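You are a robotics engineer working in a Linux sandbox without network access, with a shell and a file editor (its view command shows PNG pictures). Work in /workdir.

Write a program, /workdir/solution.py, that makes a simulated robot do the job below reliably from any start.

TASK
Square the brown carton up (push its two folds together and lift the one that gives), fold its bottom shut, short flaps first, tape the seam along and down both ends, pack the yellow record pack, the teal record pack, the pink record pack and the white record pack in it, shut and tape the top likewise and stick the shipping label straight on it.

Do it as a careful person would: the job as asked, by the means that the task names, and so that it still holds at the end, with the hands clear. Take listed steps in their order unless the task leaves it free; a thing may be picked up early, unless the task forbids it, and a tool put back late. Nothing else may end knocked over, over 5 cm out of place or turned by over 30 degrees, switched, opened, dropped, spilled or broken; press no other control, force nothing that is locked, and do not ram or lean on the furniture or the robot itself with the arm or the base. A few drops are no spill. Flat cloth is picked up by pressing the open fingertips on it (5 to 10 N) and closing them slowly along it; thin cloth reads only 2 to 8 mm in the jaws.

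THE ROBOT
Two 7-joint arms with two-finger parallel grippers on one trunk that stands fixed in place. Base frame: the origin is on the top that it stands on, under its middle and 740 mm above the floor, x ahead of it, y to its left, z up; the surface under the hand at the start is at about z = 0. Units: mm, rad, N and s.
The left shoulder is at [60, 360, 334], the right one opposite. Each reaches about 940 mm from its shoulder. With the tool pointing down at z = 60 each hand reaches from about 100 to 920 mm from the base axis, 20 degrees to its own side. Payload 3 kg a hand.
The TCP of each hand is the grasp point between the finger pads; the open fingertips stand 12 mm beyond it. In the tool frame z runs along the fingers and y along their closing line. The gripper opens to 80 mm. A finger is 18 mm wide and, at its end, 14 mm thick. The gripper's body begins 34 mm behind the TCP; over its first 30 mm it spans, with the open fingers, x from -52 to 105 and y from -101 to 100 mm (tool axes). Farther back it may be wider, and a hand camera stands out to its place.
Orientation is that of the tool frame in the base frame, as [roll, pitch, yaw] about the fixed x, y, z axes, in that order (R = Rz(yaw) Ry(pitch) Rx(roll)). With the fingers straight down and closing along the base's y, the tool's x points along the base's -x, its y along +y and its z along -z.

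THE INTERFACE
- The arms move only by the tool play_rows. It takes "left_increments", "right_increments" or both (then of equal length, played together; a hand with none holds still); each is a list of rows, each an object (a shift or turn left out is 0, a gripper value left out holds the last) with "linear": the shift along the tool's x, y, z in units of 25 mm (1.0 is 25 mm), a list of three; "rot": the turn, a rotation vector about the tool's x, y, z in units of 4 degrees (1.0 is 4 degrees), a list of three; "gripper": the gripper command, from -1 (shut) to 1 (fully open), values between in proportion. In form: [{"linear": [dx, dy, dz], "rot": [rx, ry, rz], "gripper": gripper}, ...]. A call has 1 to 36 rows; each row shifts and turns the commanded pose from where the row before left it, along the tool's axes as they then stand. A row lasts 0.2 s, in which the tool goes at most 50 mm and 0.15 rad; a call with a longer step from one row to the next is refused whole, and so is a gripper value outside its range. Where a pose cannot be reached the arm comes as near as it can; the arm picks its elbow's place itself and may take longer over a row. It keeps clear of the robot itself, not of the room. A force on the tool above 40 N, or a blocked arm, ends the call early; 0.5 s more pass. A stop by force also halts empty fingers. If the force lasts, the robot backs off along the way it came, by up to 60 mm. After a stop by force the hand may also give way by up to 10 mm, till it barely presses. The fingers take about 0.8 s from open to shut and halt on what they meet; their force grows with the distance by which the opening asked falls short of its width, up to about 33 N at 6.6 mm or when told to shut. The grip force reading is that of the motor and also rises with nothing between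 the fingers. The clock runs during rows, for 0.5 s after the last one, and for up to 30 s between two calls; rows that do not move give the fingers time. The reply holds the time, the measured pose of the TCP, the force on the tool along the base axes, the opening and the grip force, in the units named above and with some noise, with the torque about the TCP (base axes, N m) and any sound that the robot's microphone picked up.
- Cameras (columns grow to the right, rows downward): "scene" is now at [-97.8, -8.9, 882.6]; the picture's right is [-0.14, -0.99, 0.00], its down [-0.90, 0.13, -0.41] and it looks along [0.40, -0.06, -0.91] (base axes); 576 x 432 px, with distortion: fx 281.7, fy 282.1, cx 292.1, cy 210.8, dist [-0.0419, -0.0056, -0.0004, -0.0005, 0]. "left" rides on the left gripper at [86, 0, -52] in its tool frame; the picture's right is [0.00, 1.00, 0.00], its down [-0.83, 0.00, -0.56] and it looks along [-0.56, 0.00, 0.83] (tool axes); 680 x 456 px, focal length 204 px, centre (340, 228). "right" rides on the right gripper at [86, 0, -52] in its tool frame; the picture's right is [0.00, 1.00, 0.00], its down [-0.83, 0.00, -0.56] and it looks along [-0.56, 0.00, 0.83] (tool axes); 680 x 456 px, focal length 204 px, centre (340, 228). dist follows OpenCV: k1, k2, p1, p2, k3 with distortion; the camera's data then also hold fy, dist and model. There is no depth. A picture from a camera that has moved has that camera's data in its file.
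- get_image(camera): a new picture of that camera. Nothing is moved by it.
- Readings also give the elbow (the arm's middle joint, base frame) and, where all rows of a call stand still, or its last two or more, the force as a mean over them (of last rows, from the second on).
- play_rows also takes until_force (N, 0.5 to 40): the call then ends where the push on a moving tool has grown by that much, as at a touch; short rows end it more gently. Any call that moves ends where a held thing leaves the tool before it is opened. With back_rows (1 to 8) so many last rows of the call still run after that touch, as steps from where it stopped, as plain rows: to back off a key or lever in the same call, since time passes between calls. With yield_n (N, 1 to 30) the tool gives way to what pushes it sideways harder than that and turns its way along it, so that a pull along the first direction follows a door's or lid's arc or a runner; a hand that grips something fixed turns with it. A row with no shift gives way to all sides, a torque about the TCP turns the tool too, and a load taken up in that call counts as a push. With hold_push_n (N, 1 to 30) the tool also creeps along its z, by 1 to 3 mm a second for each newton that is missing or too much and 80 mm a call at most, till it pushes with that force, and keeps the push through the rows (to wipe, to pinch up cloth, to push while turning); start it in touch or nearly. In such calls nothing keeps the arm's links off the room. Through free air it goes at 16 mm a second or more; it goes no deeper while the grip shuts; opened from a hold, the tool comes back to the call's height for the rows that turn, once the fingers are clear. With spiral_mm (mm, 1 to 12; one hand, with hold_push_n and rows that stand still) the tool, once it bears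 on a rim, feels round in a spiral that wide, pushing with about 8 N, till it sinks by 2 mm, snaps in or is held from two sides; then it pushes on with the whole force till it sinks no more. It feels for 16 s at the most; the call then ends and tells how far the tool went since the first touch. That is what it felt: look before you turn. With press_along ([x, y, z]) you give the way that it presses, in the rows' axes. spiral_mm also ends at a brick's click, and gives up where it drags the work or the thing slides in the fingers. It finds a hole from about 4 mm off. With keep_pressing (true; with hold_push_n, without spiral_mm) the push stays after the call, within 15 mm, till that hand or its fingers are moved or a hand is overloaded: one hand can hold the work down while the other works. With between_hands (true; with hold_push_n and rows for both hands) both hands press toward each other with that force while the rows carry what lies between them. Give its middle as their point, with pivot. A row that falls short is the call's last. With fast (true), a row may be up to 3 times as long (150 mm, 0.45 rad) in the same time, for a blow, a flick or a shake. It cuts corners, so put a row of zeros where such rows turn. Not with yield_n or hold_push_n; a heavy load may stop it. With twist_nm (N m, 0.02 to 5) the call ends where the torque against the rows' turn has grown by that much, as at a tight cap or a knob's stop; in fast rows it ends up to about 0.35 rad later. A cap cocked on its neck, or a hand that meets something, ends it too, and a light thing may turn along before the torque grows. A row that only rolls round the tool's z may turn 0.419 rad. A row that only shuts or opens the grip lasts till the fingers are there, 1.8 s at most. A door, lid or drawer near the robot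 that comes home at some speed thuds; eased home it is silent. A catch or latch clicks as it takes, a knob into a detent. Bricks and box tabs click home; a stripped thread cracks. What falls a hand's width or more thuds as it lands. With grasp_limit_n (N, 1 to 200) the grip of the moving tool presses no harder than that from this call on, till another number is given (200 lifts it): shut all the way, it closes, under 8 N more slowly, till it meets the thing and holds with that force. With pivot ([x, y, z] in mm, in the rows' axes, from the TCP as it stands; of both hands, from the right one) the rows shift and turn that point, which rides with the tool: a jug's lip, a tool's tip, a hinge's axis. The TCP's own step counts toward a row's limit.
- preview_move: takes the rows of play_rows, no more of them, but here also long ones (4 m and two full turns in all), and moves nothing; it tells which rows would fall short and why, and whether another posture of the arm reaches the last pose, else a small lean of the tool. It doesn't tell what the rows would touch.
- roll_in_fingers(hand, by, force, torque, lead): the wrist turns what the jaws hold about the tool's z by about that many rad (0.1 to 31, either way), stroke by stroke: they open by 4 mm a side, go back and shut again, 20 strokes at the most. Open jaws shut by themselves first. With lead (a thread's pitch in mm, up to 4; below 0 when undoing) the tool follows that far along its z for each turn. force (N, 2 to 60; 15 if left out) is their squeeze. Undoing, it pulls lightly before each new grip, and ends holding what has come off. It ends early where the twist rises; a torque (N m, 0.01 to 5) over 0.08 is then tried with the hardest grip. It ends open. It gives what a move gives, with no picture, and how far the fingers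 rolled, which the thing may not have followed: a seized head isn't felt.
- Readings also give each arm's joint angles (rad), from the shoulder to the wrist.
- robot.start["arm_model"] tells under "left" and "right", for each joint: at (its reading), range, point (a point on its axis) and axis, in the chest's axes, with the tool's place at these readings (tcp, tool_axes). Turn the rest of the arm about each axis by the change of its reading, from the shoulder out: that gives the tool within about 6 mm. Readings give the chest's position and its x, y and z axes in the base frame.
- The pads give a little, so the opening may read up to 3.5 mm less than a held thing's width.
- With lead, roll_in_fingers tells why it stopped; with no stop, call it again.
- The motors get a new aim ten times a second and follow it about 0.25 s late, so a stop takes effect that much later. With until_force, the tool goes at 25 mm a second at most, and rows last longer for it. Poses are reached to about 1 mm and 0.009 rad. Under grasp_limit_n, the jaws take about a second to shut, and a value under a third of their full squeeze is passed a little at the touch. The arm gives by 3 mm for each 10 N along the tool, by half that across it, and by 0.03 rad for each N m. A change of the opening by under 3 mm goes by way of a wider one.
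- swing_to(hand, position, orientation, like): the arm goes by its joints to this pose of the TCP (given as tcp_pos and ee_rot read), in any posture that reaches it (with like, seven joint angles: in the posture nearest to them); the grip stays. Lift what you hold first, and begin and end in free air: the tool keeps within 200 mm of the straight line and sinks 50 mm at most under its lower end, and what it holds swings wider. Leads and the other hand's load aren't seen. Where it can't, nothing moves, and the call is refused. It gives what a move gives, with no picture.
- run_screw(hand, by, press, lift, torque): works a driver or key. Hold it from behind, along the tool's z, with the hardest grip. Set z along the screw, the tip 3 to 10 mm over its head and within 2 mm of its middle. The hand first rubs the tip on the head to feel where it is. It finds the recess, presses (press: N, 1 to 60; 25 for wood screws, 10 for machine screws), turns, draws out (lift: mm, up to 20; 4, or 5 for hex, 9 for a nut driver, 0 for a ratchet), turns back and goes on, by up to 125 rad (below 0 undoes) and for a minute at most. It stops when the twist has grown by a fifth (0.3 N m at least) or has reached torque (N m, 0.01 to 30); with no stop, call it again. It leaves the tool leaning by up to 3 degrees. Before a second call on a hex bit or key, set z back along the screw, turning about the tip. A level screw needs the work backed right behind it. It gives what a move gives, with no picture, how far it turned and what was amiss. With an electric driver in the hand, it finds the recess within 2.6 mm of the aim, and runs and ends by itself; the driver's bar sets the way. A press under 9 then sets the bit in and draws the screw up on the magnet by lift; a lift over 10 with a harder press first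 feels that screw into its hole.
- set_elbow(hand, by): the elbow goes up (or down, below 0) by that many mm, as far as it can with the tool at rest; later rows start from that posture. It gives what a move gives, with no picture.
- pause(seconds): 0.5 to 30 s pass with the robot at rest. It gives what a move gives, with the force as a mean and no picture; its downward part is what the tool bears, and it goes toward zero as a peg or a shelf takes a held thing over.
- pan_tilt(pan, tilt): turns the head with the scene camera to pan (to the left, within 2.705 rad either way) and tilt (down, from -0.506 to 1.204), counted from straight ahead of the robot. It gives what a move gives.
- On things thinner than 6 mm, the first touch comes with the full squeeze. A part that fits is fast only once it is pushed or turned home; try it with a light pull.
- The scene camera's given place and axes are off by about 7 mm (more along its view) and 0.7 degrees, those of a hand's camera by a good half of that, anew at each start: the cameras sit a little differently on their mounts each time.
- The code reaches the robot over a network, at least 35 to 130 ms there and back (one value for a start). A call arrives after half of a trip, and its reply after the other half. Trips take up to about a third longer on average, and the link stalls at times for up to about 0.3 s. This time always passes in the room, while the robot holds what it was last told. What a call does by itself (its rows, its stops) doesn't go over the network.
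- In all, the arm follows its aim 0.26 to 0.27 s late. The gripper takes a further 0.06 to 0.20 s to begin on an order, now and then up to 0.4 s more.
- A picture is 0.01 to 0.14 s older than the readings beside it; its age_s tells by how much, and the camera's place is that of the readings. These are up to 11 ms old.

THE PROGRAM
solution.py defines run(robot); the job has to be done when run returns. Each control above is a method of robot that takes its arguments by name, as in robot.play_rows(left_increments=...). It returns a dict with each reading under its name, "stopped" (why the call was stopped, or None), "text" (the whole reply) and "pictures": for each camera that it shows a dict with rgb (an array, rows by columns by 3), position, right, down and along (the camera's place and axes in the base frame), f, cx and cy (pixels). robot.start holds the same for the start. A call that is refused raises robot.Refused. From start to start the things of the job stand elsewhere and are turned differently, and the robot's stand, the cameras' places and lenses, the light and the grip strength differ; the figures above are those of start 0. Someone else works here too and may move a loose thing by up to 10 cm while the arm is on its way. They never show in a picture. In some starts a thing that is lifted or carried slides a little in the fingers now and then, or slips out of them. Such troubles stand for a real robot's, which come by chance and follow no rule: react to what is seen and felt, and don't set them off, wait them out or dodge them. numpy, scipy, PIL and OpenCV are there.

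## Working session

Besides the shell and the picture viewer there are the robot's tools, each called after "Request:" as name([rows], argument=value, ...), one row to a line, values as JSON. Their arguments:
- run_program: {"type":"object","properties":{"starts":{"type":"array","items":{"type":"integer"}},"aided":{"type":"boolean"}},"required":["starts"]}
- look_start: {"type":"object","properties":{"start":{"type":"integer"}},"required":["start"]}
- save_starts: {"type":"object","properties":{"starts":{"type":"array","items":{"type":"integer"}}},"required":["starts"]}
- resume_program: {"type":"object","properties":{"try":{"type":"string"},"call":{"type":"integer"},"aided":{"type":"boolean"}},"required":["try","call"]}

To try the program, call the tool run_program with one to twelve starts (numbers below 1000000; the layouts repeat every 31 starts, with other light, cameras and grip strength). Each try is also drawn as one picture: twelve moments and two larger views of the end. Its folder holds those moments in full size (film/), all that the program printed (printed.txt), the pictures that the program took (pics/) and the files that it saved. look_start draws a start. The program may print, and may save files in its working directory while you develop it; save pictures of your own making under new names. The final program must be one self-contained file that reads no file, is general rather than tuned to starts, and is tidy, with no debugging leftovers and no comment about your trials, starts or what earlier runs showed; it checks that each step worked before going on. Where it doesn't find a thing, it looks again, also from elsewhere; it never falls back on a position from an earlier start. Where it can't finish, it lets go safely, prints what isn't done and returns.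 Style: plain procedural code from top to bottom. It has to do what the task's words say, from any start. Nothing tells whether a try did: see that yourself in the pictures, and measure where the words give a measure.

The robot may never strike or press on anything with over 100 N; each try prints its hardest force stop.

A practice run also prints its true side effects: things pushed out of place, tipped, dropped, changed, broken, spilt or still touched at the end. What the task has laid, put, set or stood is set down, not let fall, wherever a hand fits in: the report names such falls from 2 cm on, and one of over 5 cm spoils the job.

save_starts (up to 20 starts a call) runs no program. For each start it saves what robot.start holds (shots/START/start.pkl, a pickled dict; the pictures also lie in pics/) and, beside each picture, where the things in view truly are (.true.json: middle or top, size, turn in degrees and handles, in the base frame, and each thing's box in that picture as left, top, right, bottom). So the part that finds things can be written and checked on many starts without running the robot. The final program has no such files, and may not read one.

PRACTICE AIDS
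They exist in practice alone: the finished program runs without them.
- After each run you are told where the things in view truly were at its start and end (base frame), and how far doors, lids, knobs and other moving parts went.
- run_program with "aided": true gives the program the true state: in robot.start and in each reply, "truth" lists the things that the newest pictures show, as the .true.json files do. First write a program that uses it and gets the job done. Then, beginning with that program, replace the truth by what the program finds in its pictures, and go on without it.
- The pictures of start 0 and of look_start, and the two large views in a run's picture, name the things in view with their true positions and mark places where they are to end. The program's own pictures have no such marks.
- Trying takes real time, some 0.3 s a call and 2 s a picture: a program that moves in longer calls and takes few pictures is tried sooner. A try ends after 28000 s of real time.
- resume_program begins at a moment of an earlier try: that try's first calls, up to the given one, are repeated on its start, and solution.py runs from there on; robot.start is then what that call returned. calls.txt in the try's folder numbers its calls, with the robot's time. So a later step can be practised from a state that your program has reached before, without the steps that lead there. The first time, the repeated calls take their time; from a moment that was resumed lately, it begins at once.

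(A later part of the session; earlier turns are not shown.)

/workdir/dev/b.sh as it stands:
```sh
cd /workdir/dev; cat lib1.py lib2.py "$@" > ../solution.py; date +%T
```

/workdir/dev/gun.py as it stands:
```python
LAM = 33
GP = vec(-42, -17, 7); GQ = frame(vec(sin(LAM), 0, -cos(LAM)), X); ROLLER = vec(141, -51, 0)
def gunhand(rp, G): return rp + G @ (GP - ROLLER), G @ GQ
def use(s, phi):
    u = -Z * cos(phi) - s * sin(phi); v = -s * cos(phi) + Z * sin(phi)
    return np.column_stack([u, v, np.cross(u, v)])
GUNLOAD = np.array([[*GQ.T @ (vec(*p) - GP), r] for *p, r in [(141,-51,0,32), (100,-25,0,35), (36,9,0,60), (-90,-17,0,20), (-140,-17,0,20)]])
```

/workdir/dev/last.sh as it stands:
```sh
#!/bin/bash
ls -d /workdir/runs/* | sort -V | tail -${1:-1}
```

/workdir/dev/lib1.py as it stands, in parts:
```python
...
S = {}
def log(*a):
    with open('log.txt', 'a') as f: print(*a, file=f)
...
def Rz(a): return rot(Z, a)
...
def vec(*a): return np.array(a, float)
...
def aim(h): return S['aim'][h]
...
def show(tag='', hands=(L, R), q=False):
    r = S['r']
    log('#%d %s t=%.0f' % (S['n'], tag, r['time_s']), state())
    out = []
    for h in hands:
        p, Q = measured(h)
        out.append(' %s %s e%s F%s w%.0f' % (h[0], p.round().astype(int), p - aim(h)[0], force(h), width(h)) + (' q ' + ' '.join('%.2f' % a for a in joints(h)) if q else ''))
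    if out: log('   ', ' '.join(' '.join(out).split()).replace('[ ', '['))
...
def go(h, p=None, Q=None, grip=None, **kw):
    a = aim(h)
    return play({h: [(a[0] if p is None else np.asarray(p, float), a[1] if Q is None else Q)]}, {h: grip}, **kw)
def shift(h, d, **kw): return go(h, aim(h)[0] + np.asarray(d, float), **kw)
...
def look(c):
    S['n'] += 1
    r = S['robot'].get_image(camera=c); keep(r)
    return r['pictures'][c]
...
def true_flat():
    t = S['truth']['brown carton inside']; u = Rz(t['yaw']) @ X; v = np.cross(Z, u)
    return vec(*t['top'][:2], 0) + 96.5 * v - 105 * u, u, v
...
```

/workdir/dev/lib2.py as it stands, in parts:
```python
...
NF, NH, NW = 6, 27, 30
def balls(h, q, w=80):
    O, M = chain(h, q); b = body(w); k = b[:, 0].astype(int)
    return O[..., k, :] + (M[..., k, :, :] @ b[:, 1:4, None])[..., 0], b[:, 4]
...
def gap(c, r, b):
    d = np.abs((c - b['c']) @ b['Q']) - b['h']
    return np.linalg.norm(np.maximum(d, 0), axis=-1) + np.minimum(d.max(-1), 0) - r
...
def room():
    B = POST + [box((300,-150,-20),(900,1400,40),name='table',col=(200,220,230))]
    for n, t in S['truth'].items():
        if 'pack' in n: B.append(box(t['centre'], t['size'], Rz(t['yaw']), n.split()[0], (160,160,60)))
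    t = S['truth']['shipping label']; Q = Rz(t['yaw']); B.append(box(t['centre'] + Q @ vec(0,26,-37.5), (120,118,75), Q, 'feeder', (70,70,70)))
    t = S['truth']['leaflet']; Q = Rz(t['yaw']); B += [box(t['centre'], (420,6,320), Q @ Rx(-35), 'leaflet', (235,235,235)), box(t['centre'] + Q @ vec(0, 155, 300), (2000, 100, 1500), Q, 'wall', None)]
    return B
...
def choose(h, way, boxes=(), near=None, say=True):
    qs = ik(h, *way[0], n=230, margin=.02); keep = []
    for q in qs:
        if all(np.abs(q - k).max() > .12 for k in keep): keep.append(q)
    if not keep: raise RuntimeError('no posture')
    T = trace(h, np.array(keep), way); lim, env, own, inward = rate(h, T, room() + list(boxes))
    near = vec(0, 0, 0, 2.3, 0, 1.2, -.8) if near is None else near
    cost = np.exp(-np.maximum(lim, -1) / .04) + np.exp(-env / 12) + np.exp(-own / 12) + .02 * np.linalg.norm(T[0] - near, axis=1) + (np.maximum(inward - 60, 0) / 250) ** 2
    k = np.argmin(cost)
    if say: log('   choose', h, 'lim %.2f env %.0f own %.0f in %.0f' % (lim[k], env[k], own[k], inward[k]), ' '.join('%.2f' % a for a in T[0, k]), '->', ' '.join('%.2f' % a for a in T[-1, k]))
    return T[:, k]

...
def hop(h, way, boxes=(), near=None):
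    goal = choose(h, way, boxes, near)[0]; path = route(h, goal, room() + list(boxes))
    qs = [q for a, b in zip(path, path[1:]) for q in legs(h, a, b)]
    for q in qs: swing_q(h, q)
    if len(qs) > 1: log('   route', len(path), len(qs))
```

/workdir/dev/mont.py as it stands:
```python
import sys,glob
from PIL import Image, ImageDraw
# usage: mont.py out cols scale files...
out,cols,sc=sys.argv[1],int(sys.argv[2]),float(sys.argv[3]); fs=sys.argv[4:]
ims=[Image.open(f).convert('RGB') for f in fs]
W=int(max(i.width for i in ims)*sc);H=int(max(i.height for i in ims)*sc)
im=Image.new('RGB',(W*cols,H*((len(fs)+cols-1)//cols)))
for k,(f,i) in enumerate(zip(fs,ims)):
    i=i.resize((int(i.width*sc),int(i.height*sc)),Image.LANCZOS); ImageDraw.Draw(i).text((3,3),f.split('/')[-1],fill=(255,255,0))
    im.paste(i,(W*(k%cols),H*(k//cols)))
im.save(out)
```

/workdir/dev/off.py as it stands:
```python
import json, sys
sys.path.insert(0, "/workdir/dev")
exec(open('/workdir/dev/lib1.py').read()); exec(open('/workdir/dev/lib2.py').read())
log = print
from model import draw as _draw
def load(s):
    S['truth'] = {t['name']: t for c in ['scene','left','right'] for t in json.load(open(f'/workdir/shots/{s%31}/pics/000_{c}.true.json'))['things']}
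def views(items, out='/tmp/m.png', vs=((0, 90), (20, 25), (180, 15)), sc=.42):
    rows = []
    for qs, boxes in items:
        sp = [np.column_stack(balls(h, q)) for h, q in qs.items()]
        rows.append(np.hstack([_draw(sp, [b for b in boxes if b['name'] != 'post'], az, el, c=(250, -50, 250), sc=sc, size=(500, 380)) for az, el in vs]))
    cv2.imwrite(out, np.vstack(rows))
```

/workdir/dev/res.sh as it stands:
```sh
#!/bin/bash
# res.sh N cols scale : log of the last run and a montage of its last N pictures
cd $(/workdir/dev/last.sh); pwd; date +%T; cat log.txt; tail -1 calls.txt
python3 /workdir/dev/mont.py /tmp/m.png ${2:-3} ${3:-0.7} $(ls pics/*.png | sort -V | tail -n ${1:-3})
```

Request:
resume_program(try="030_start25", call=18, aided=true)

```text
start 25: the program ran to its end; ended at 35 s after 5 calls; force stops 0; side effects: ds gun is still touched; picture: runs/031_start25/film.png
truly, at the start (base frame, mm): yellow record pack middle [139.0, 155.0, 92.0], turned -88.0 degrees; brown carton inside top [117.0, -90.0, 94.0], turned -90.0 degrees; teal record pack middle [219.0, 159.0, 92.0], turned -91.0 degrees; pink record pack middle [299.0, 155.0, 92.0], turned -90.0 degrees; white record pack middle [379.0, 159.0, 92.0], turned -92.0 degrees; shipping label middle [324.0, -470.0, 75.0], turned -90.0 degrees; leaflet middle [540.0, -180.0, 133.0], turned -90.0 degrees; brown carton back top flap middle [363.0, -270.0, 12.0], turned to 0.0 degrees (shut 90.0, open 0.0); brown carton front top flap middle [363.0, -90.0, 2.0], turned to 0.0 degrees (shut 90.0, open 0.0); brown carton left top flap middle [359.0, -75.0, 9.0], turned to 0.0 degrees (shut 90.0, open 0.0); label feeder middle [350.0, -470.0, 38.0], turned -90.0 degrees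; brown carton back wall middle [214.0, -270.0, 12.0], turned to 178.0 degrees (shut 90.0, open 0.0)
truly, at the end (base frame, mm): yellow record pack middle [139.0, 155.0, 92.0], turned -88.0 degrees; brown carton inside top [117.0, -90.0, 94.0], turned -90.0 degrees; teal record pack middle [219.0, 159.0, 92.0], turned -91.0 degrees; pink record pack middle [299.0, 155.0, 92.0], turned -90.0 degrees; white record pack middle [379.0, 159.0, 92.0], turned -92.0 degrees; shipping label middle [324.0, -470.0, 75.0], turned -90.0 degrees; red tape gun middle [304.0, -73.0, 183.0], turned -3.0 degrees; brown carton left wall middle [214.0, -75.0, 9.0], turned to 2.0 degrees (shut 90.0, open 0.0); brown carton left top flap middle [359.0, -75.0, 9.0], turned to 0.0 degrees (shut 90.0, open 0.0); brown carton front top flap middle [363.0, -90.0, 2.0], turned to 0.0 degrees (shut 90.0, open 0.0); brown carton back wall middle [214.0, -270.0, 12.0], turned to 178.0 degrees (shut 90.0, open 0.0); brown carton left bottom flap middle [69.0, -75.0, 9.0], turned to 0.0 degrees (shut 90.0, open 0.0); brown carton back top flap middle [363.0, -270.0, 12.0], turned to 0.0 degrees (shut 90.0, open 0.0); brown carton front bottom flap middle [65.0, -90.0, 2.0], turned to 0.0 degrees (shut 90.0, open 0.0); leaflet middle [540.0, -180.0, 133.0], turned -90.0 degrees; brown carton back bottom flap middle [65.0, -270.0, 12.0], turned to 0.0 degrees (shut 90.0, open 0.0)
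truly, parts that move: brown carton back top flap turns from 90 (shut) to 0 (open) degrees: 0 at the start, 0 to 0 on the way, 0 at the end; brown carton front top flap turns from 90 (shut) to 0 (open) degrees: 0 at the start, 0 to 0 on the way, 0 at the end; brown carton left top flap turns from 90 (shut) to 0 (open) degrees: 0 at the start, 0 to 0 on the way, 0 at the end; brown carton back wall turns from 90 (shut) to 0 (open) degrees: 178 at the start, 178 to 178 on the way, 178 at the end; brown carton back bottom flap turns from 90 (shut) to 0 (open) degrees: 0 at the start, 0 to 0 on the way, 0 at the end; brown carton left wall turns from 90 (shut) to 0 (open) degrees: 2 at the start, 2 to 2 on the way, 2 at the end; brown carton left bottom flap turns from 90 (shut) to 0 (open) degrees: 0 at the start, 0 to 0 on the way, 0 at the end; brown carton front bottom flap turns from 90 (shut) to 0 (open) degrees: 0 at the start, 0 to 0 on the way, 0 at the end
```

```bash
cd /workdir/dev; ./res.sh 6 3 0.8
```

```text
/workdir/runs/031_start25
13:42:47
  #2 {'right hand out of reach, approached as far as the arm can': 'row 5 (row 5: joint 4, 7 at its end (1 is at the shoulder); short by 35.0 mm and 0.14 rad)'}
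#2 SHORT t=35 bB=0 bT=0 bw=178 fB=0 fT=0 lB=0 lT=0 lw=2 gun [304 -74 181] y-3 t91
    l [514 193 386] e[0.1 0. 0. ] F[-0.5 0.7 -0.9] w80 q 0.20 -0.23 0.14 2.19 0.04 1.19 0.33 r [269 -78 207] e[0. 0. 0.] F[-0.3 -0.1 -4.7] w22 q 1.15 -0.51 -0.35 3.03 2.69 0.49 -3.63
ABORT short
23 34.9 s get_image
```

View /tmp/m.png

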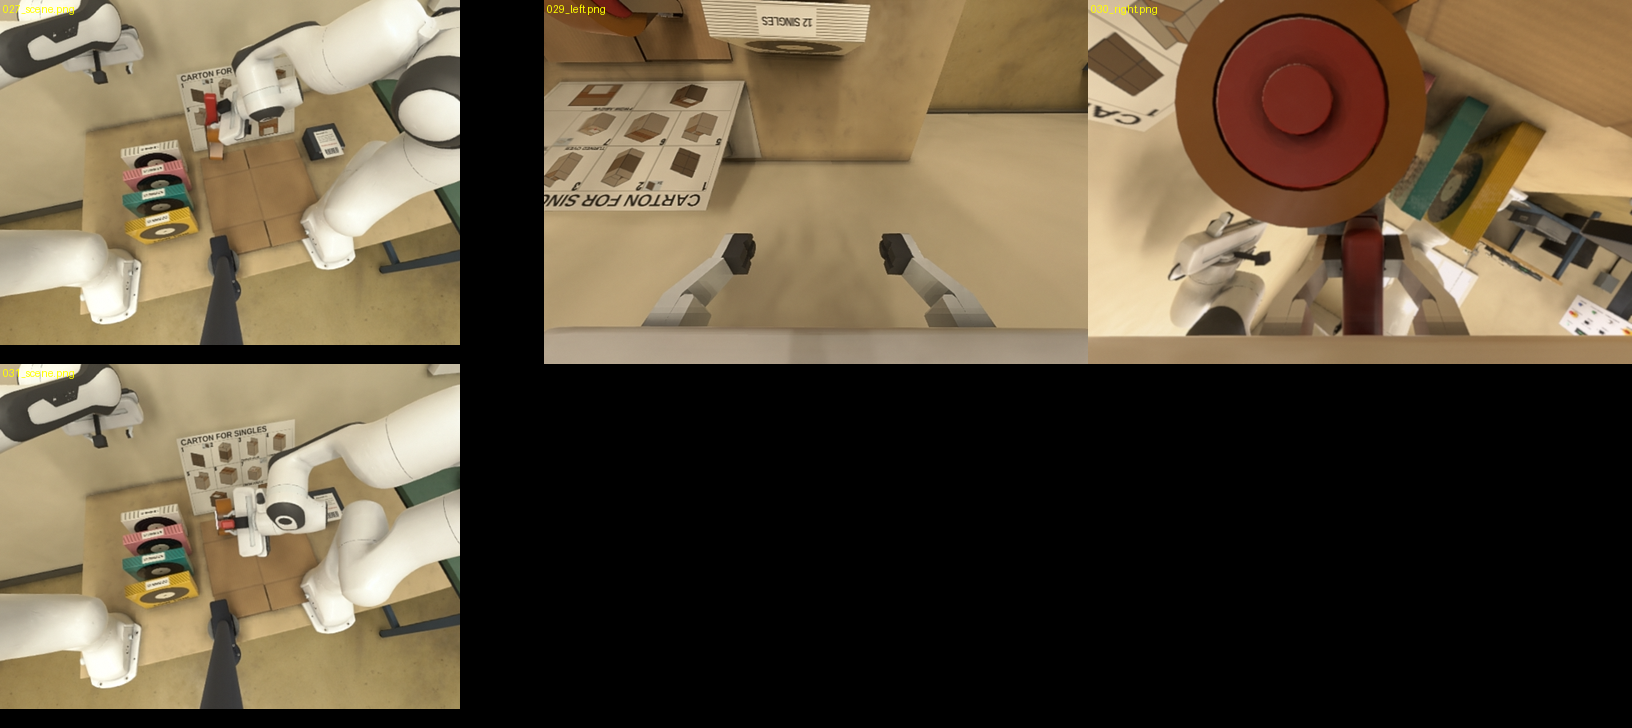

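```bash
cd /workdir/dev; cat > /tmp/t.py <<'E'
exec(open('/workdir/dev/off.py').read()); exec(open('/workdir/dev/gun.py').read())
load(25)
for az in range(0,360,30):
    s=Rz(az)@X; a=vec(230,-75,24)-40*s
    print(az,end=' ')
    try: choose(R,[gunhand(a+50*Z,use(s,45)),gunhand(a,use(s,45)),gunhand(a+80*s,use(s,45)),gunhand(a+80*s,use(s,20))])
    except RuntimeError as e: print(e)
E
python3 /tmp/t.py
```

```text
0    choose right lim 0.24 env 79 own 235 in 43 -0.17 1.43 1.53 1.84 -0.64 2.45 -3.12 -> -0.18 1.33 1.53 1.96 -0.84 2.37 -2.94
30    choose right lim -0.06 env 85 own 232 in 132 0.07 1.60 1.66 1.83 -0.94 2.77 -3.32 -> 0.02 1.62 1.70 2.01 -1.23 2.71 -3.17
60    choose right lim -0.10 env -23 own 231 in 229 1.80 0.24 -0.40 2.24 -0.65 1.64 1.75 -> 1.85 0.13 -0.44 2.38 -0.77 1.40 2.17
90    choose right lim -0.13 env -60 own 109 in 181 0.15 1.45 1.68 2.45 -1.66 2.71 2.00 -> 0.01 1.50 1.70 2.62 -1.87 2.54 2.21
120    choose right lim 0.02 env -32 own 45 in 10 0.38 -1.32 1.70 2.94 0.41 0.48 0.53 -> 0.34 -1.14 1.74 3.02 0.66 0.17 0.69
150    choose right lim 0.01 env 16 own -7 in 5 0.45 -1.21 2.00 2.96 2.11 -0.04 -1.05 -> 0.57 -1.35 1.95 3.03 2.36 0.30 -0.91
180 no posture
210    choose right lim -0.16 env 114 own -54 in -240 1.66 -1.23 -1.45 2.99 2.83 -0.16 1.13 -> 1.87 -1.07 -1.55 2.86 3.01 -0.29 1.30
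240    choose right lim -0.13 env 134 own 42 in 79 -0.24 -0.54 0.58 3.01 1.24 1.64 -3.55 -> -0.29 -0.50 0.72 2.93 1.11 1.58 -3.15
270    choose right lim 0.31 env 151 own 116 in -251 -1.36 1.42 1.50 2.71 -0.36 1.32 -2.52 -> -1.23 1.20 1.55 2.66 -0.34 1.37 -2.26
300    choose right lim 0.51 env 91 own 196 in -104 -0.88 0.99 1.45 2.35 -0.13 1.65 -3.00 -> -0.78 0.79 1.43 2.35 -0.19 1.64 -2.76
330    choose right lim 0.31 env 62 own 215 in -19 -0.45 0.99 1.35 2.06 -0.29 1.99 -3.20 -> -0.38 0.83 1.32 2.11 -0.41 1.91 -2.98
```

```bash
cd /workdir/dev; python3 - <<'E'
s=open('lib2.py').read()
s=s.replace("""    k = np.argmin(cost)
    if say: log('   choose', h, 'lim %.2f env""","""    k = np.argmin(cost); c, r = balls(h, T[:, k]); hand = min((gap(c[:, NF:NH], r[NF:NH], b).min(), b['name']) for b in room() + list(boxes))
    if say: log('   choose', h, 'hand %.0f %s' % hand, 'lim %.2f env""")
open('lib2.py','w').write(s)
E
cat > e13.py <<'E'
def main(robot):
    S['gun'] = True; look('scene'); S['load'] = {R: GUNLOAD}
    s = Rz(285) @ X; a = vec(200, -40, 24)
    go(R, aim(R)[0] + 150 * Z)
    hop(R, [gunhand(a + 180 * Z, use(s, 45)), gunhand(a, use(s, 45)), gunhand(a + 80 * s, use(s, 45))])
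    for phi, x in ((45, 200), (20, 250)):
        a[0] = x
        go(R, *gunhand(a + 25 * Z, use(s, phi))); show('above', (R,), True)
        go(R, *gunhand(a - 10 * Z, use(s, phi)), v=1.5, until_force=4); show('touch', (R,))
        shift(R, -8 * Z, v=2, rest=4); show('press', (R,)); look(R)
        for k in range(3):
            shift(R, 20 * s, v=5, rest=3); show('pull', (R,)); log(S['r']['right_wrist_torque'])
        for k in range(3):
            shift(R, 12 * Z, v=5, rest=3); show('lift', (R,))
        look(R); look('scene')
E
sed -i 's/range(0,360,30)/[285]/; s/vec(230,-75,24)-40\*s/vec(250,-40,24)/' /tmp/t.py; python3 /tmp/t.py; ./b.sh gun.py e13.py
```

```text
285    choose right hand 36 leaflet lim 0.60 env 102 own 185 in -162 -1.08 1.12 1.49 2.44 -0.16 1.52 -2.85 -> -0.97 0.90 1.48 2.41 -0.19 1.55 -2.60
13:43:03
```

Request:
resume_program(try="030_start25", call=18, aided=true)

```text
start 25: the program ran to its end; ended at 84 s after 30 calls; force stops 0; side effects: ds gun is still touched; picture: runs/032_start25/film.png
truly, at the start (base frame, mm): yellow record pack middle [139.0, 155.0, 92.0], turned -88.0 degrees; brown carton inside top [117.0, -90.0, 94.0], turned -90.0 degrees; teal record pack middle [219.0, 159.0, 92.0], turned -91.0 degrees; pink record pack middle [299.0, 155.0, 92.0], turned -90.0 degrees; white record pack middle [379.0, 159.0, 92.0], turned -92.0 degrees; shipping label middle [324.0, -470.0, 75.0], turned -90.0 degrees; leaflet middle [540.0, -180.0, 133.0], turned -90.0 degrees; brown carton back top flap middle [363.0, -270.0, 12.0], turned to 0.0 degrees (shut 90.0, open 0.0); brown carton front top flap middle [363.0, -90.0, 2.0], turned to 0.0 degrees (shut 90.0, open 0.0); brown carton left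 top flap middle [359.0, -75.0, 9.0], turned to 0.0 degrees (shut 90.0, open 0.0); label feeder middle [350.0, -470.0, 38.0], turned -90.0 degrees; brown carton back wall middle [214.0, -270.0, 12.0], turned to 178.0 degrees (shut 90.0, open 0.0)
truly, at the end (base frame, mm): yellow record pack middle [139.0, 155.0, 92.0], turned -88.0 degrees; brown carton inside top [117.0, -90.0, 94.0], turned -90.0 degrees; teal record pack middle [219.0, 159.0, 92.0], turned -91.0 degrees; pink record pack middle [299.0, 155.0, 92.0], turned -90.0 degrees; white record pack middle [379.0, 159.0, 92.0], turned -92.0 degrees; shipping label middle [324.0, -470.0, 75.0], turned -90.0 degrees; red tape gun middle [263.0, -98.0, 199.0], turned 105.0 degrees; brown carton left wall middle [214.0, -75.0, 9.0], turned to 2.0 degrees (shut 90.0, open 0.0); brown carton left top flap middle [359.0, -75.0, 9.0], turned to 0.0 degrees (shut 90.0, open 0.0); brown carton front top flap middle [363.0, -90.0, 2.0], turned to 0.0 degrees (shut 90.0, open 0.0); brown carton back wall middle [214.0, -270.0, 12.0], turned to 178.0 degrees (shut 90.0, open 0.0); brown carton back top flap middle [363.0, -270.0, 12.0], turned to 0.0 degrees (shut 90.0, open 0.0); leaflet middle [540.0, -180.0, 133.0], turned -90.0 degrees; brown carton left bottom flap middle [69.0, -75.0, 9.0], turned to 0.0 degrees (shut 90.0, open 0.0); brown carton front bottom flap middle [65.0, -90.0, 2.0], turned to 0.0 degrees (shut 90.0, open 0.0); brown carton back bottom flap middle [65.0, -270.0, 12.0], turned to 0.0 degrees (shut 90.0, open 0.0)
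truly, parts that move: brown carton back top flap turns from 90 (shut) to 0 (open) degrees: 0 at the start, 0 to 0 on the way, 0 at the end; brown carton front top flap turns from 90 (shut) to 0 (open) degrees: 0 at the start, 0 to 0 on the way, 0 at the end; brown carton left top flap turns from 90 (shut) to 0 (open) degrees: 0 at the start, 0 to 0 on the way, 0 at the end; brown carton back wall turns from 90 (shut) to 0 (open) degrees: 178 at the start, 178 to 178 on the way, 178 at the end; brown carton left wall turns from 90 (shut) to 0 (open) degrees: 2 at the start, 2 to 2 on the way, 2 at the end; brown carton left bottom flap turns from 90 (shut) to 0 (open) degrees: 0 at the start, 0 to 0 on the way, 0 at the end; brown carton front bottom flap turns from 90 (shut) to 0 (open) degrees: 0 at the start, 0 to 0 on the way, 0 at the end; brown carton back bottom flap turns from 90 (shut) to 0 (open) degrees: 0 at the start, 0 to 0 on the way, 0 at the end
```

```bash
cd /workdir/dev; ./res.sh 6 3 0.8
```

```text
/workdir/runs/032_start25
13:44:47
   choose right hand 76 leaflet lim 0.38 env 133 own 135 in -243 -1.21 1.34 1.84 2.52 -0.05 1.62 -2.50 -> -1.33 1.27 1.40 2.57 -0.41 1.61 -2.83
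   route 4 4
#7 above t=43 bB=0 bT=0 bw=178 fB=0 fT=0 lB=0 lT=0 lw=2 gun [ 215 -102  186] y105 t90
    r [233 -140 202] e[-1.1 0.5 -0.6] F[-0.7 -0.3 -4.4] w22 q -1.15 1.33 1.45 2.58 -0.35 1.46 -2.69
#8 touch t=48 bB=0 bT=0 bw=178 fB=0 fT=0 lB=0 lT=0 lw=2 gun [ 216 -102  156] y105 t90
    r [234 -139 172] e[0.2 0.8 -0.1] F[0. -0.4 -2.4] w22
#9 press t=51 bB=0 bT=0 bw=178 fB=0 fT=0 lB=0 lT=0 lw=2 gun [ 215 -100  153] y105 t90
    r [234 -138 167] e[-0.4 2. 2.9] F[0.2 -0.8 7.8] w22
#11 pull t=53 bB=0 bT=0 bw=178 fB=0 fT=0 lB=0 lT=0 lw=2 gun [ 220 -120  153] y105 t90
    r [238 -158 167] e[-1. 1.4 3.1] F[0.2 1.5 5.7] w22
[1.0, 0.32, -0.03]
#12 pull t=55 bB=0 bT=0 bw=178 fB=0 fT=0 lB=0 lT=0 lw=2 gun [ 225 -138  154] y105 t90
    r [243 -176 168] e[-1.1 2.3 3.3] F[-0.2 1.2 6.3] w22
[1.08, 0.42, -0.06]
#13 pull t=57 bB=0 bT=0 bw=178 fB=0 fT=0 lB=0 lT=0 lw=2 gun [ 230 -157  154] y105 t90
    r [248 -196 167] e[-1.2 2.1 3. ] F[0.2 1.3 7.3] w22
[1.23, 0.37, -0.08]
#14 lift t=59 bB=0 bT=0 bw=178 fB=0 fT=0 lB=0 lT=0 lw=2 gun [ 231 -160  161] y105 t90
    r [248 -197 177] e[-1.3 0.5 0.7] F[-0.2 -0.2 -3.8] w22
#15 lift t=61 bB=0 bT=0 bw=178 fB=0 fT=0 lB=0 lT=0 lw=2 gun [ 230 -160  172] y105 t90
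    r [248 -197 188] e[-1.7 0.5 0. ] F[0.1 -0.2 -4.1] w22
#16 lift t=62 bB=0 bT=0 bw=178 fB=0 fT=0 lB=0 lT=0 lw=2 gun [ 231 -160  183] y105 t90
    r [248 -197 200] e[-1.3 0.5 -0.4] F[-0.3 -0.3 -4.2] w22
#19 above t=64 bB=0 bT=0 bw=178 fB=0 fT=0 lB=0 lT=0 lw=2 gun [247 -39 203] y105 t90
    r [262 -66 235] e[-2.6 1.8 2.3] F[-0.6 -0.2 -4.1] w22 q -0.79 1.11 1.53 2.34 -0.23 1.50 -2.34
#20 touch t=70 bB=0 bT=0 bw=178 fB=0 fT=0 lB=0 lT=0 lw=2 gun [248 -40 172] y105 t90
    r [263 -67 203] e[-1.3 0.8 0.1] F[-0.7 0. -4. ] w22
#21 press t=72 bB=0 bT=0 bw=178 fB=0 fT=0 lB=0 lT=0 lw=2 gun [250 -39 171] y107 t91
    r [265 -66 202] e[0.4 1.4 7. ] F[-0.1 -1.9 19.1] w22
#23 pull t=74 bB=0 bT=0 bw=178 fB=0 fT=0 lB=0 lT=0 lw=2 gun [254 -55 171] y106 t90
    r [270 -84 201] e[0.3 3.3 6. ] F[-0.2 2.4 15.9] w22
[1.07, 0.41, -0.06]
#24 pull t=76 bB=0 bT=0 bw=178 fB=0 fT=0 lB=0 lT=0 lw=2 gun [259 -75 172] y106 t90
    r [275 -104 201] e[0.1 2.5 5.5] F[0. 2.3 17.9] w22
[1.18, 0.38, -0.06]
#25 pull t=78 bB=0 bT=0 bw=178 fB=0 fT=0 lB=0 lT=0 lw=2 gun [264 -94 172] y105 t90
    r [280 -123 201] e[-0.1 2.6 6. ] F[-0.6 2.4 16.3] w22
[1.16, 0.46, -0.1]
#26 lift t=80 bB=0 bT=0 bw=178 fB=0 fT=0 lB=0 lT=0 lw=2 gun [264 -99 175] y105 t90
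    r [279 -126 207] e[-0.8 -0.2 -0.4] F[0. -0.4 -4.3] w22
#27 lift t=82 bB=0 bT=0 bw=178 fB=0 fT=0 lB=0 lT=0 lw=2 gun [264 -98 188] y105 t90
    r [279 -125 219] e[-1.6 0.4 -0. ] F[0. -0.2 -4. ] w22
#28 lift t=84 bB=0 bT=0 bw=178 fB=0 fT=0 lB=0 lT=0 lw=2 gun [263 -98 199] y105 t90
    r [278 -125 230] e[-2.4 0.5 -0.7] F[0.3 -0.2 -4.3] w22
48 83.9 s get_image
```

View /tmp/m.png

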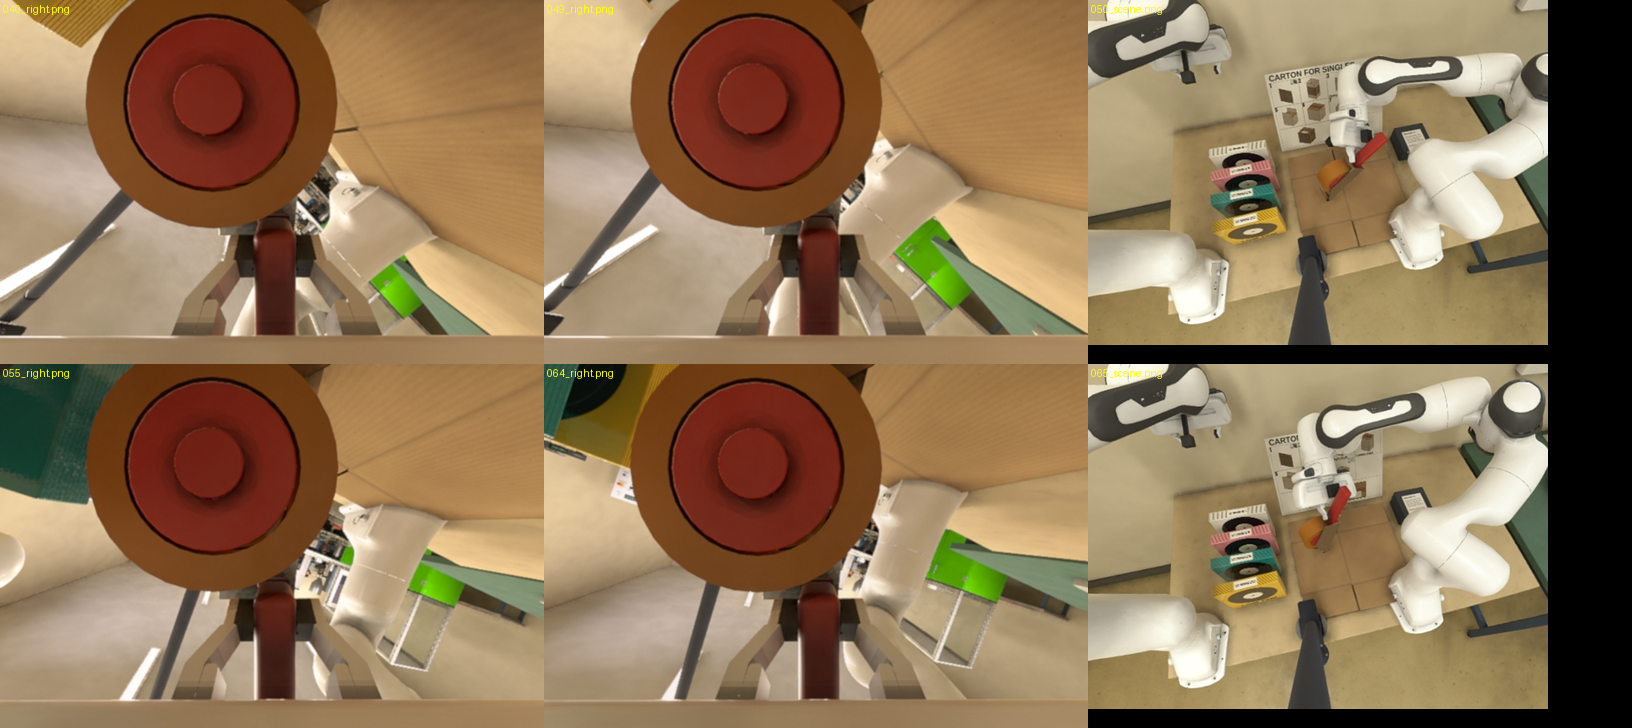

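```bash
cd /workdir/dev
cat > /tmp/t.py <<'E'
exec(open('/workdir/dev/off.py').read())
for s in range(31):
    load(s); T=S['truth']; t=T['leaflet']; Q=Rz(t['yaw']); c=vec(*t['centre'])+Q@vec(-210,-96.5,-133)
    f=T['shipping label']; fc=f['centre']+Rz(f['yaw'])@vec(0,26,0)
    cc,u,v=true_flat()
    print(s,'leaf',c[:2].round(),t['yaw'],'feed',fc[:2].round(),f['yaw'],'A',cc[:2].round(),T['brown carton inside']['yaw'],' '.join('%d,%d,%d'%(*T[n+' record pack']['centre'][:2],T[n+' record pack']['yaw']) for n in ('yellow','teal','pink','white')), [ (v['centre'][:2],v['yaw']) for k,v in T.items() if 'gun' in k])
E
python3 /tmp/t.py; cat e6.py; cat e10.py
```

```text
0 leaf [426.  56.] -89.0 feed [ 410. -493.] -113.0 A [218.  -9.] -96.0 127,137,-82 216,191,-76 288,166,-89 364,191,-76 []
1 leaf [431. -34.] -87.0 feed [ 397. -561.] -119.0 A [161. -56.] -77.0 120,104,-96 202,82,-103 310,154,-82 430,108,-99 []
2 leaf [454.  60.] -95.0 feed [ 315. -447.] -95.0 A [161.  11.] -82.0 118,156,-60 240,177,-84 308,175,-94 413,176,-111 []
3 leaf [439.  -2.] -88.0 feed [ 321. -514.] -85.0 A [215. -35.] -85.0 125,129,-67 228,121,-100 308,90,-91 403,140,-98 []
4 leaf [457. -21.] -92.0 feed [ 304. -453.] -104.0 A [182.  -0.] -81.0 137,183,-95 203,141,-96 292,175,-77 425,173,-72 []
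5 leaf [454.   6.] -92.0 feed [ 287. -456.] -102.0 A [251.  34.] -92.0 101,152,-84 188,162,-96 303,173,-77 400,133,-96 []
6 leaf [438.  86.] -89.0 feed [ 421. -479.] -91.0 A [224. -21.] -85.0 145,133,-105 223,159,-92 312,145,-79 398,167,-86 []
7 leaf [393.  30.] -90.0 feed [ 300. -470.] -90.0 A [163.  15.] -90.0 89,155,-88 169,159,-91 249,155,-90 329,159,-92 []
8 leaf [442.  42.] -92.0 feed [ 407. -476.] -95.0 A [204. -25.] -96.0 103,124,-67 212,146,-100 309,164,-80 419,151,-110 []
9 leaf [436.  32.] -88.0 feed [ 416. -494.] -75.0 A [232.  29.] -90.0 113,161,-91 204,188,-109 300,185,-96 426,147,-63 []
10 leaf [446.  56.] -91.0 feed [ 416. -485.] -75.0 A [238. -29.] -92.0 110,154,-97 173,174,-89 325,153,-91 417,177,-80 []
11 leaf [427. -35.] -88.0 feed [ 297. -498.] -98.0 A [195. -42.] -85.0 151,152,-97 233,106,-87 306,82,-102 431,109,-98 []
12 leaf [429. -50.] -91.0 feed [ 316. -447.] -84.0 A [221.  19.] -92.0 82,162,-92 182,184,-88 289,162,-101 401,169,-82 []
13 leaf [451. 103.] -90.0 feed [ 440. -431.] -106.0 A [236.  53.] -105.0 126,170,-70 216,235,-102 312,220,-95 404,241,-80 []
14 leaf [449.  30.] -91.0 feed [ 385. -485.] -81.0 A [223.  -0.] -101.0 107,128,-63 213,179,-95 305,201,-86 423,179,-83 []
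15 leaf [450.  31.] -91.0 feed [ 397. -500.] -75.0 A [165. -21.] -89.0 124,167,-89 227,192,-101 302,196,-93 418,179,-106 []
16 leaf [434.  -9.] -88.0 feed [ 283. -452.] -68.0 A [186.  30.] -91.0 118,153,-67 233,209,-88 312,190,-84 403,191,-107 []
17 leaf [450.   9.] -93.0 feed [ 399. -508.] -90.0 A [169.  17.] -79.0 132,170,-100 248,198,-90 311,177,-97 415,134,-121 []
18 leaf [442.  48.] -90.0 feed [ 388. -469.] -93.0 A [260. -37.] -110.0 97,125,-77 217,153,-112 307,151,-94 423,157,-84 []
19 leaf [441.   9.] -93.0 feed [ 389. -511.] -93.0 A [206.  31.] -93.0 141,177,-109 241,152,-94 315,176,-87 408,140,-79 []
20 leaf [429.  39.] -88.0 feed [ 437. -491.] -109.0 A [213.  -8.] -91.0 84,123,-96 211,142,-86 305,129,-101 408,188,-109 []
21 leaf [434. -22.] -92.0 feed [ 394. -544.] -109.0 A [199. -41.] -97.0 132,146,-76 215,135,-85 285,142,-89 406,95,-75 []
22 leaf [444. -23.] -91.0 feed [ 413. -530.] -99.0 A [188. -46.] -97.0 98,80,-76 233,126,-100 304,149,-94 399,89,-72 []
23 leaf [440.  -7.] -88.0 feed [ 412. -552.] -70.0 A [238. -65.] -92.0 147,86,-95 234,159,-97 307,93,-82 401,94,-84 []
24 leaf [443.  30.] -90.0 feed [ 356. -434.] -88.0 A [213.  15.] -90.0 95,145,-50 234,130,-86 317,129,-96 404,152,-100 []
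25 leaf [443.  30.] -90.0 feed [ 350. -470.] -90.0 A [213.  15.] -90.0 139,155,-88 219,159,-91 299,155,-90 379,159,-92 []
26 leaf [443.  30.] -90.0 feed [ 350. -470.] -90.0 A [213.  15.] -90.0 139,155,-88 219,159,-91 299,155,-90 379,159,-92 []
27 leaf [443.  30.] -90.0 feed [ 350. -470.] -90.0 A [213.  15.] -90.0 139,155,-88 219,159,-91 299,155,-90 379,159,-92 []
28 leaf [443.  30.] -90.0 feed [ 350. -470.] -90.0 A [213.  15.] -90.0 139,155,-88 219,159,-91 299,155,-90 379,159,-92 []
29 leaf [443.  30.] -90.0 feed [ 350. -470.] -90.0 A [213.  15.] -90.0 139,155,-88 219,159,-91 299,155,-90 379,159,-92 []
30 leaf [443.  30.] -90.0 feed [ 350. -470.] -90.0 A [213.  15.] -90.0 139,155,-88 219,159,-91 299,155,-89 379,159,-92 []
def main(robot):
    t = S['truth']['brown carton']; u = Rz(t['yaw']) @ X; v = np.cross(Z, u); A = vec(*t['centre'][:2], 0) - 105 * u
    def QL(lean): return frame(-Z * cos(lean) + u * sin(lean), -u)
    def QR(lean): return frame(-Z * cos(lean) - u * sin(lean), u)
    off = 80 * v; tip = vec(-9, 0, 11.5)
    def pose(a, c, la, lc): return {L: [(a - QL(la) @ tip, QL(la))], R: [(c - QR(lc) @ tip, QR(lc))]}
    play(pose(A - 12 * u + off + 20 * Z, A + 402 * u + off + 20 * Z, 8, 12), {L: 0, R: 0}, v=10, w=.05); show(q=True)
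    settle(L, R)
    play(pose(A - 8 * u + off + 4.8 * Z, A + 398 * u + off + 11 * Z, 8, 12), v=3, rest=3); show(q=True)
    play({L: [(aim(L)[0] + 20 * u, QL(8))], R: [(aim(R)[0] - 20 * u, QR(12))]}, until_force=5, v=1.5); show()
    for k in range(4):
        play({L: [(aim(L)[0] + 2 * u, QL(8))], R: [(aim(R)[0] - 2 * u, QR(12))]}, rest=3); show()
        if abs(force(L)[1]) > 22: break
    a0 = aim(L)[0] + QL(8) @ tip; c0 = aim(R)[0] + QR(12) @ tip
    def at(th):
        al = np.interp(th, [0, 30, 90, 180], [0, 0, 42, 85]); be = th - al
        a = a0 + 210 * ((1 - cos(al)) * u + sin(al) * Z); c = c0 + 180 * ((cos(be) - 1) * u + (sin(be) - sin(2)) * Z)
        return pose(a, c, np.interp(th, [0, 70, 130], [8, 8, 25]), np.interp(th, [0, 70, 130], [12, 12, 25]))
    last = 2
    for th in (4, 7, 10, 16, 30, 50, 70, 90, 110, 100, 90, 80, 70):
        w = [at(x) for x in np.linspace(last, th, 8)[1:]]; last = th
        play({L: [a[L][0] for a in w], R: [a[R][0] for a in w]}, rest=3); show(th, q=th in (90, 130))
        if th == 16 and S['truth']['brown carton left wall']['now'] < 5: break
        if th in (90,): look('scene'); look(L)
    snap()
def main(robot):
    M = np.diag([1., -1, 1])
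    def mir(p, Q): return M @ p, M @ Q @ M
    def QL(lean, fw): return rot(-Y, -fw) @ frame(-Z * cos(lean) - Y * sin(lean), Y)
    a = [(vec(450, 250, 400), DOWN), (vec(450, 250, 400), QL(0, 0)), (vec(350, 200, 300), QL(0, 20)), (vec(350, 200, 300), QL(45, 30)), (vec(300, 200, 300), QL(80, 30)), (vec(300, 120, 300), QL(80, 0)), (vec(330, 200, 300), QL(30, 0)), (vec(310, 212, 250), QL(8, 0)), (vec(450, 250, 400), DOWN)]
    b = [(vec(450, 250, 400), DOWN), (vec(380, 210, 150), DOWN), (vec(350, 210, 50), QL(0, 0)), (vec(320, 210, 50), QL(0, 20)), (vec(320, 210, 50), QL(0, 0)), (vec(320, 210, 50), QL(12, 0)), (vec(290, 210, 50), QL(12, 0)), (vec(350, 150, 250), QL(12, 20)), (vec(450, 250, 400), DOWN)]
    b = [mir(*x) for x in b]
    data = [{h: (aim(h), joints(h), measured(h)) for h in (L, R)}]
    try:
        for x, y in zip(a, b):
            pa, pb = interp(aim(L), x, 4), interp(aim(R), y, 4)
            for s, t in zip(pa, pb):
                play({L: [s], R: [t]})
                data.append({h: (aim(h), joints(h), measured(h)) for h in (L, R)})
    finally: pickle.dump(data, open('data.pkl', 'wb'))
```

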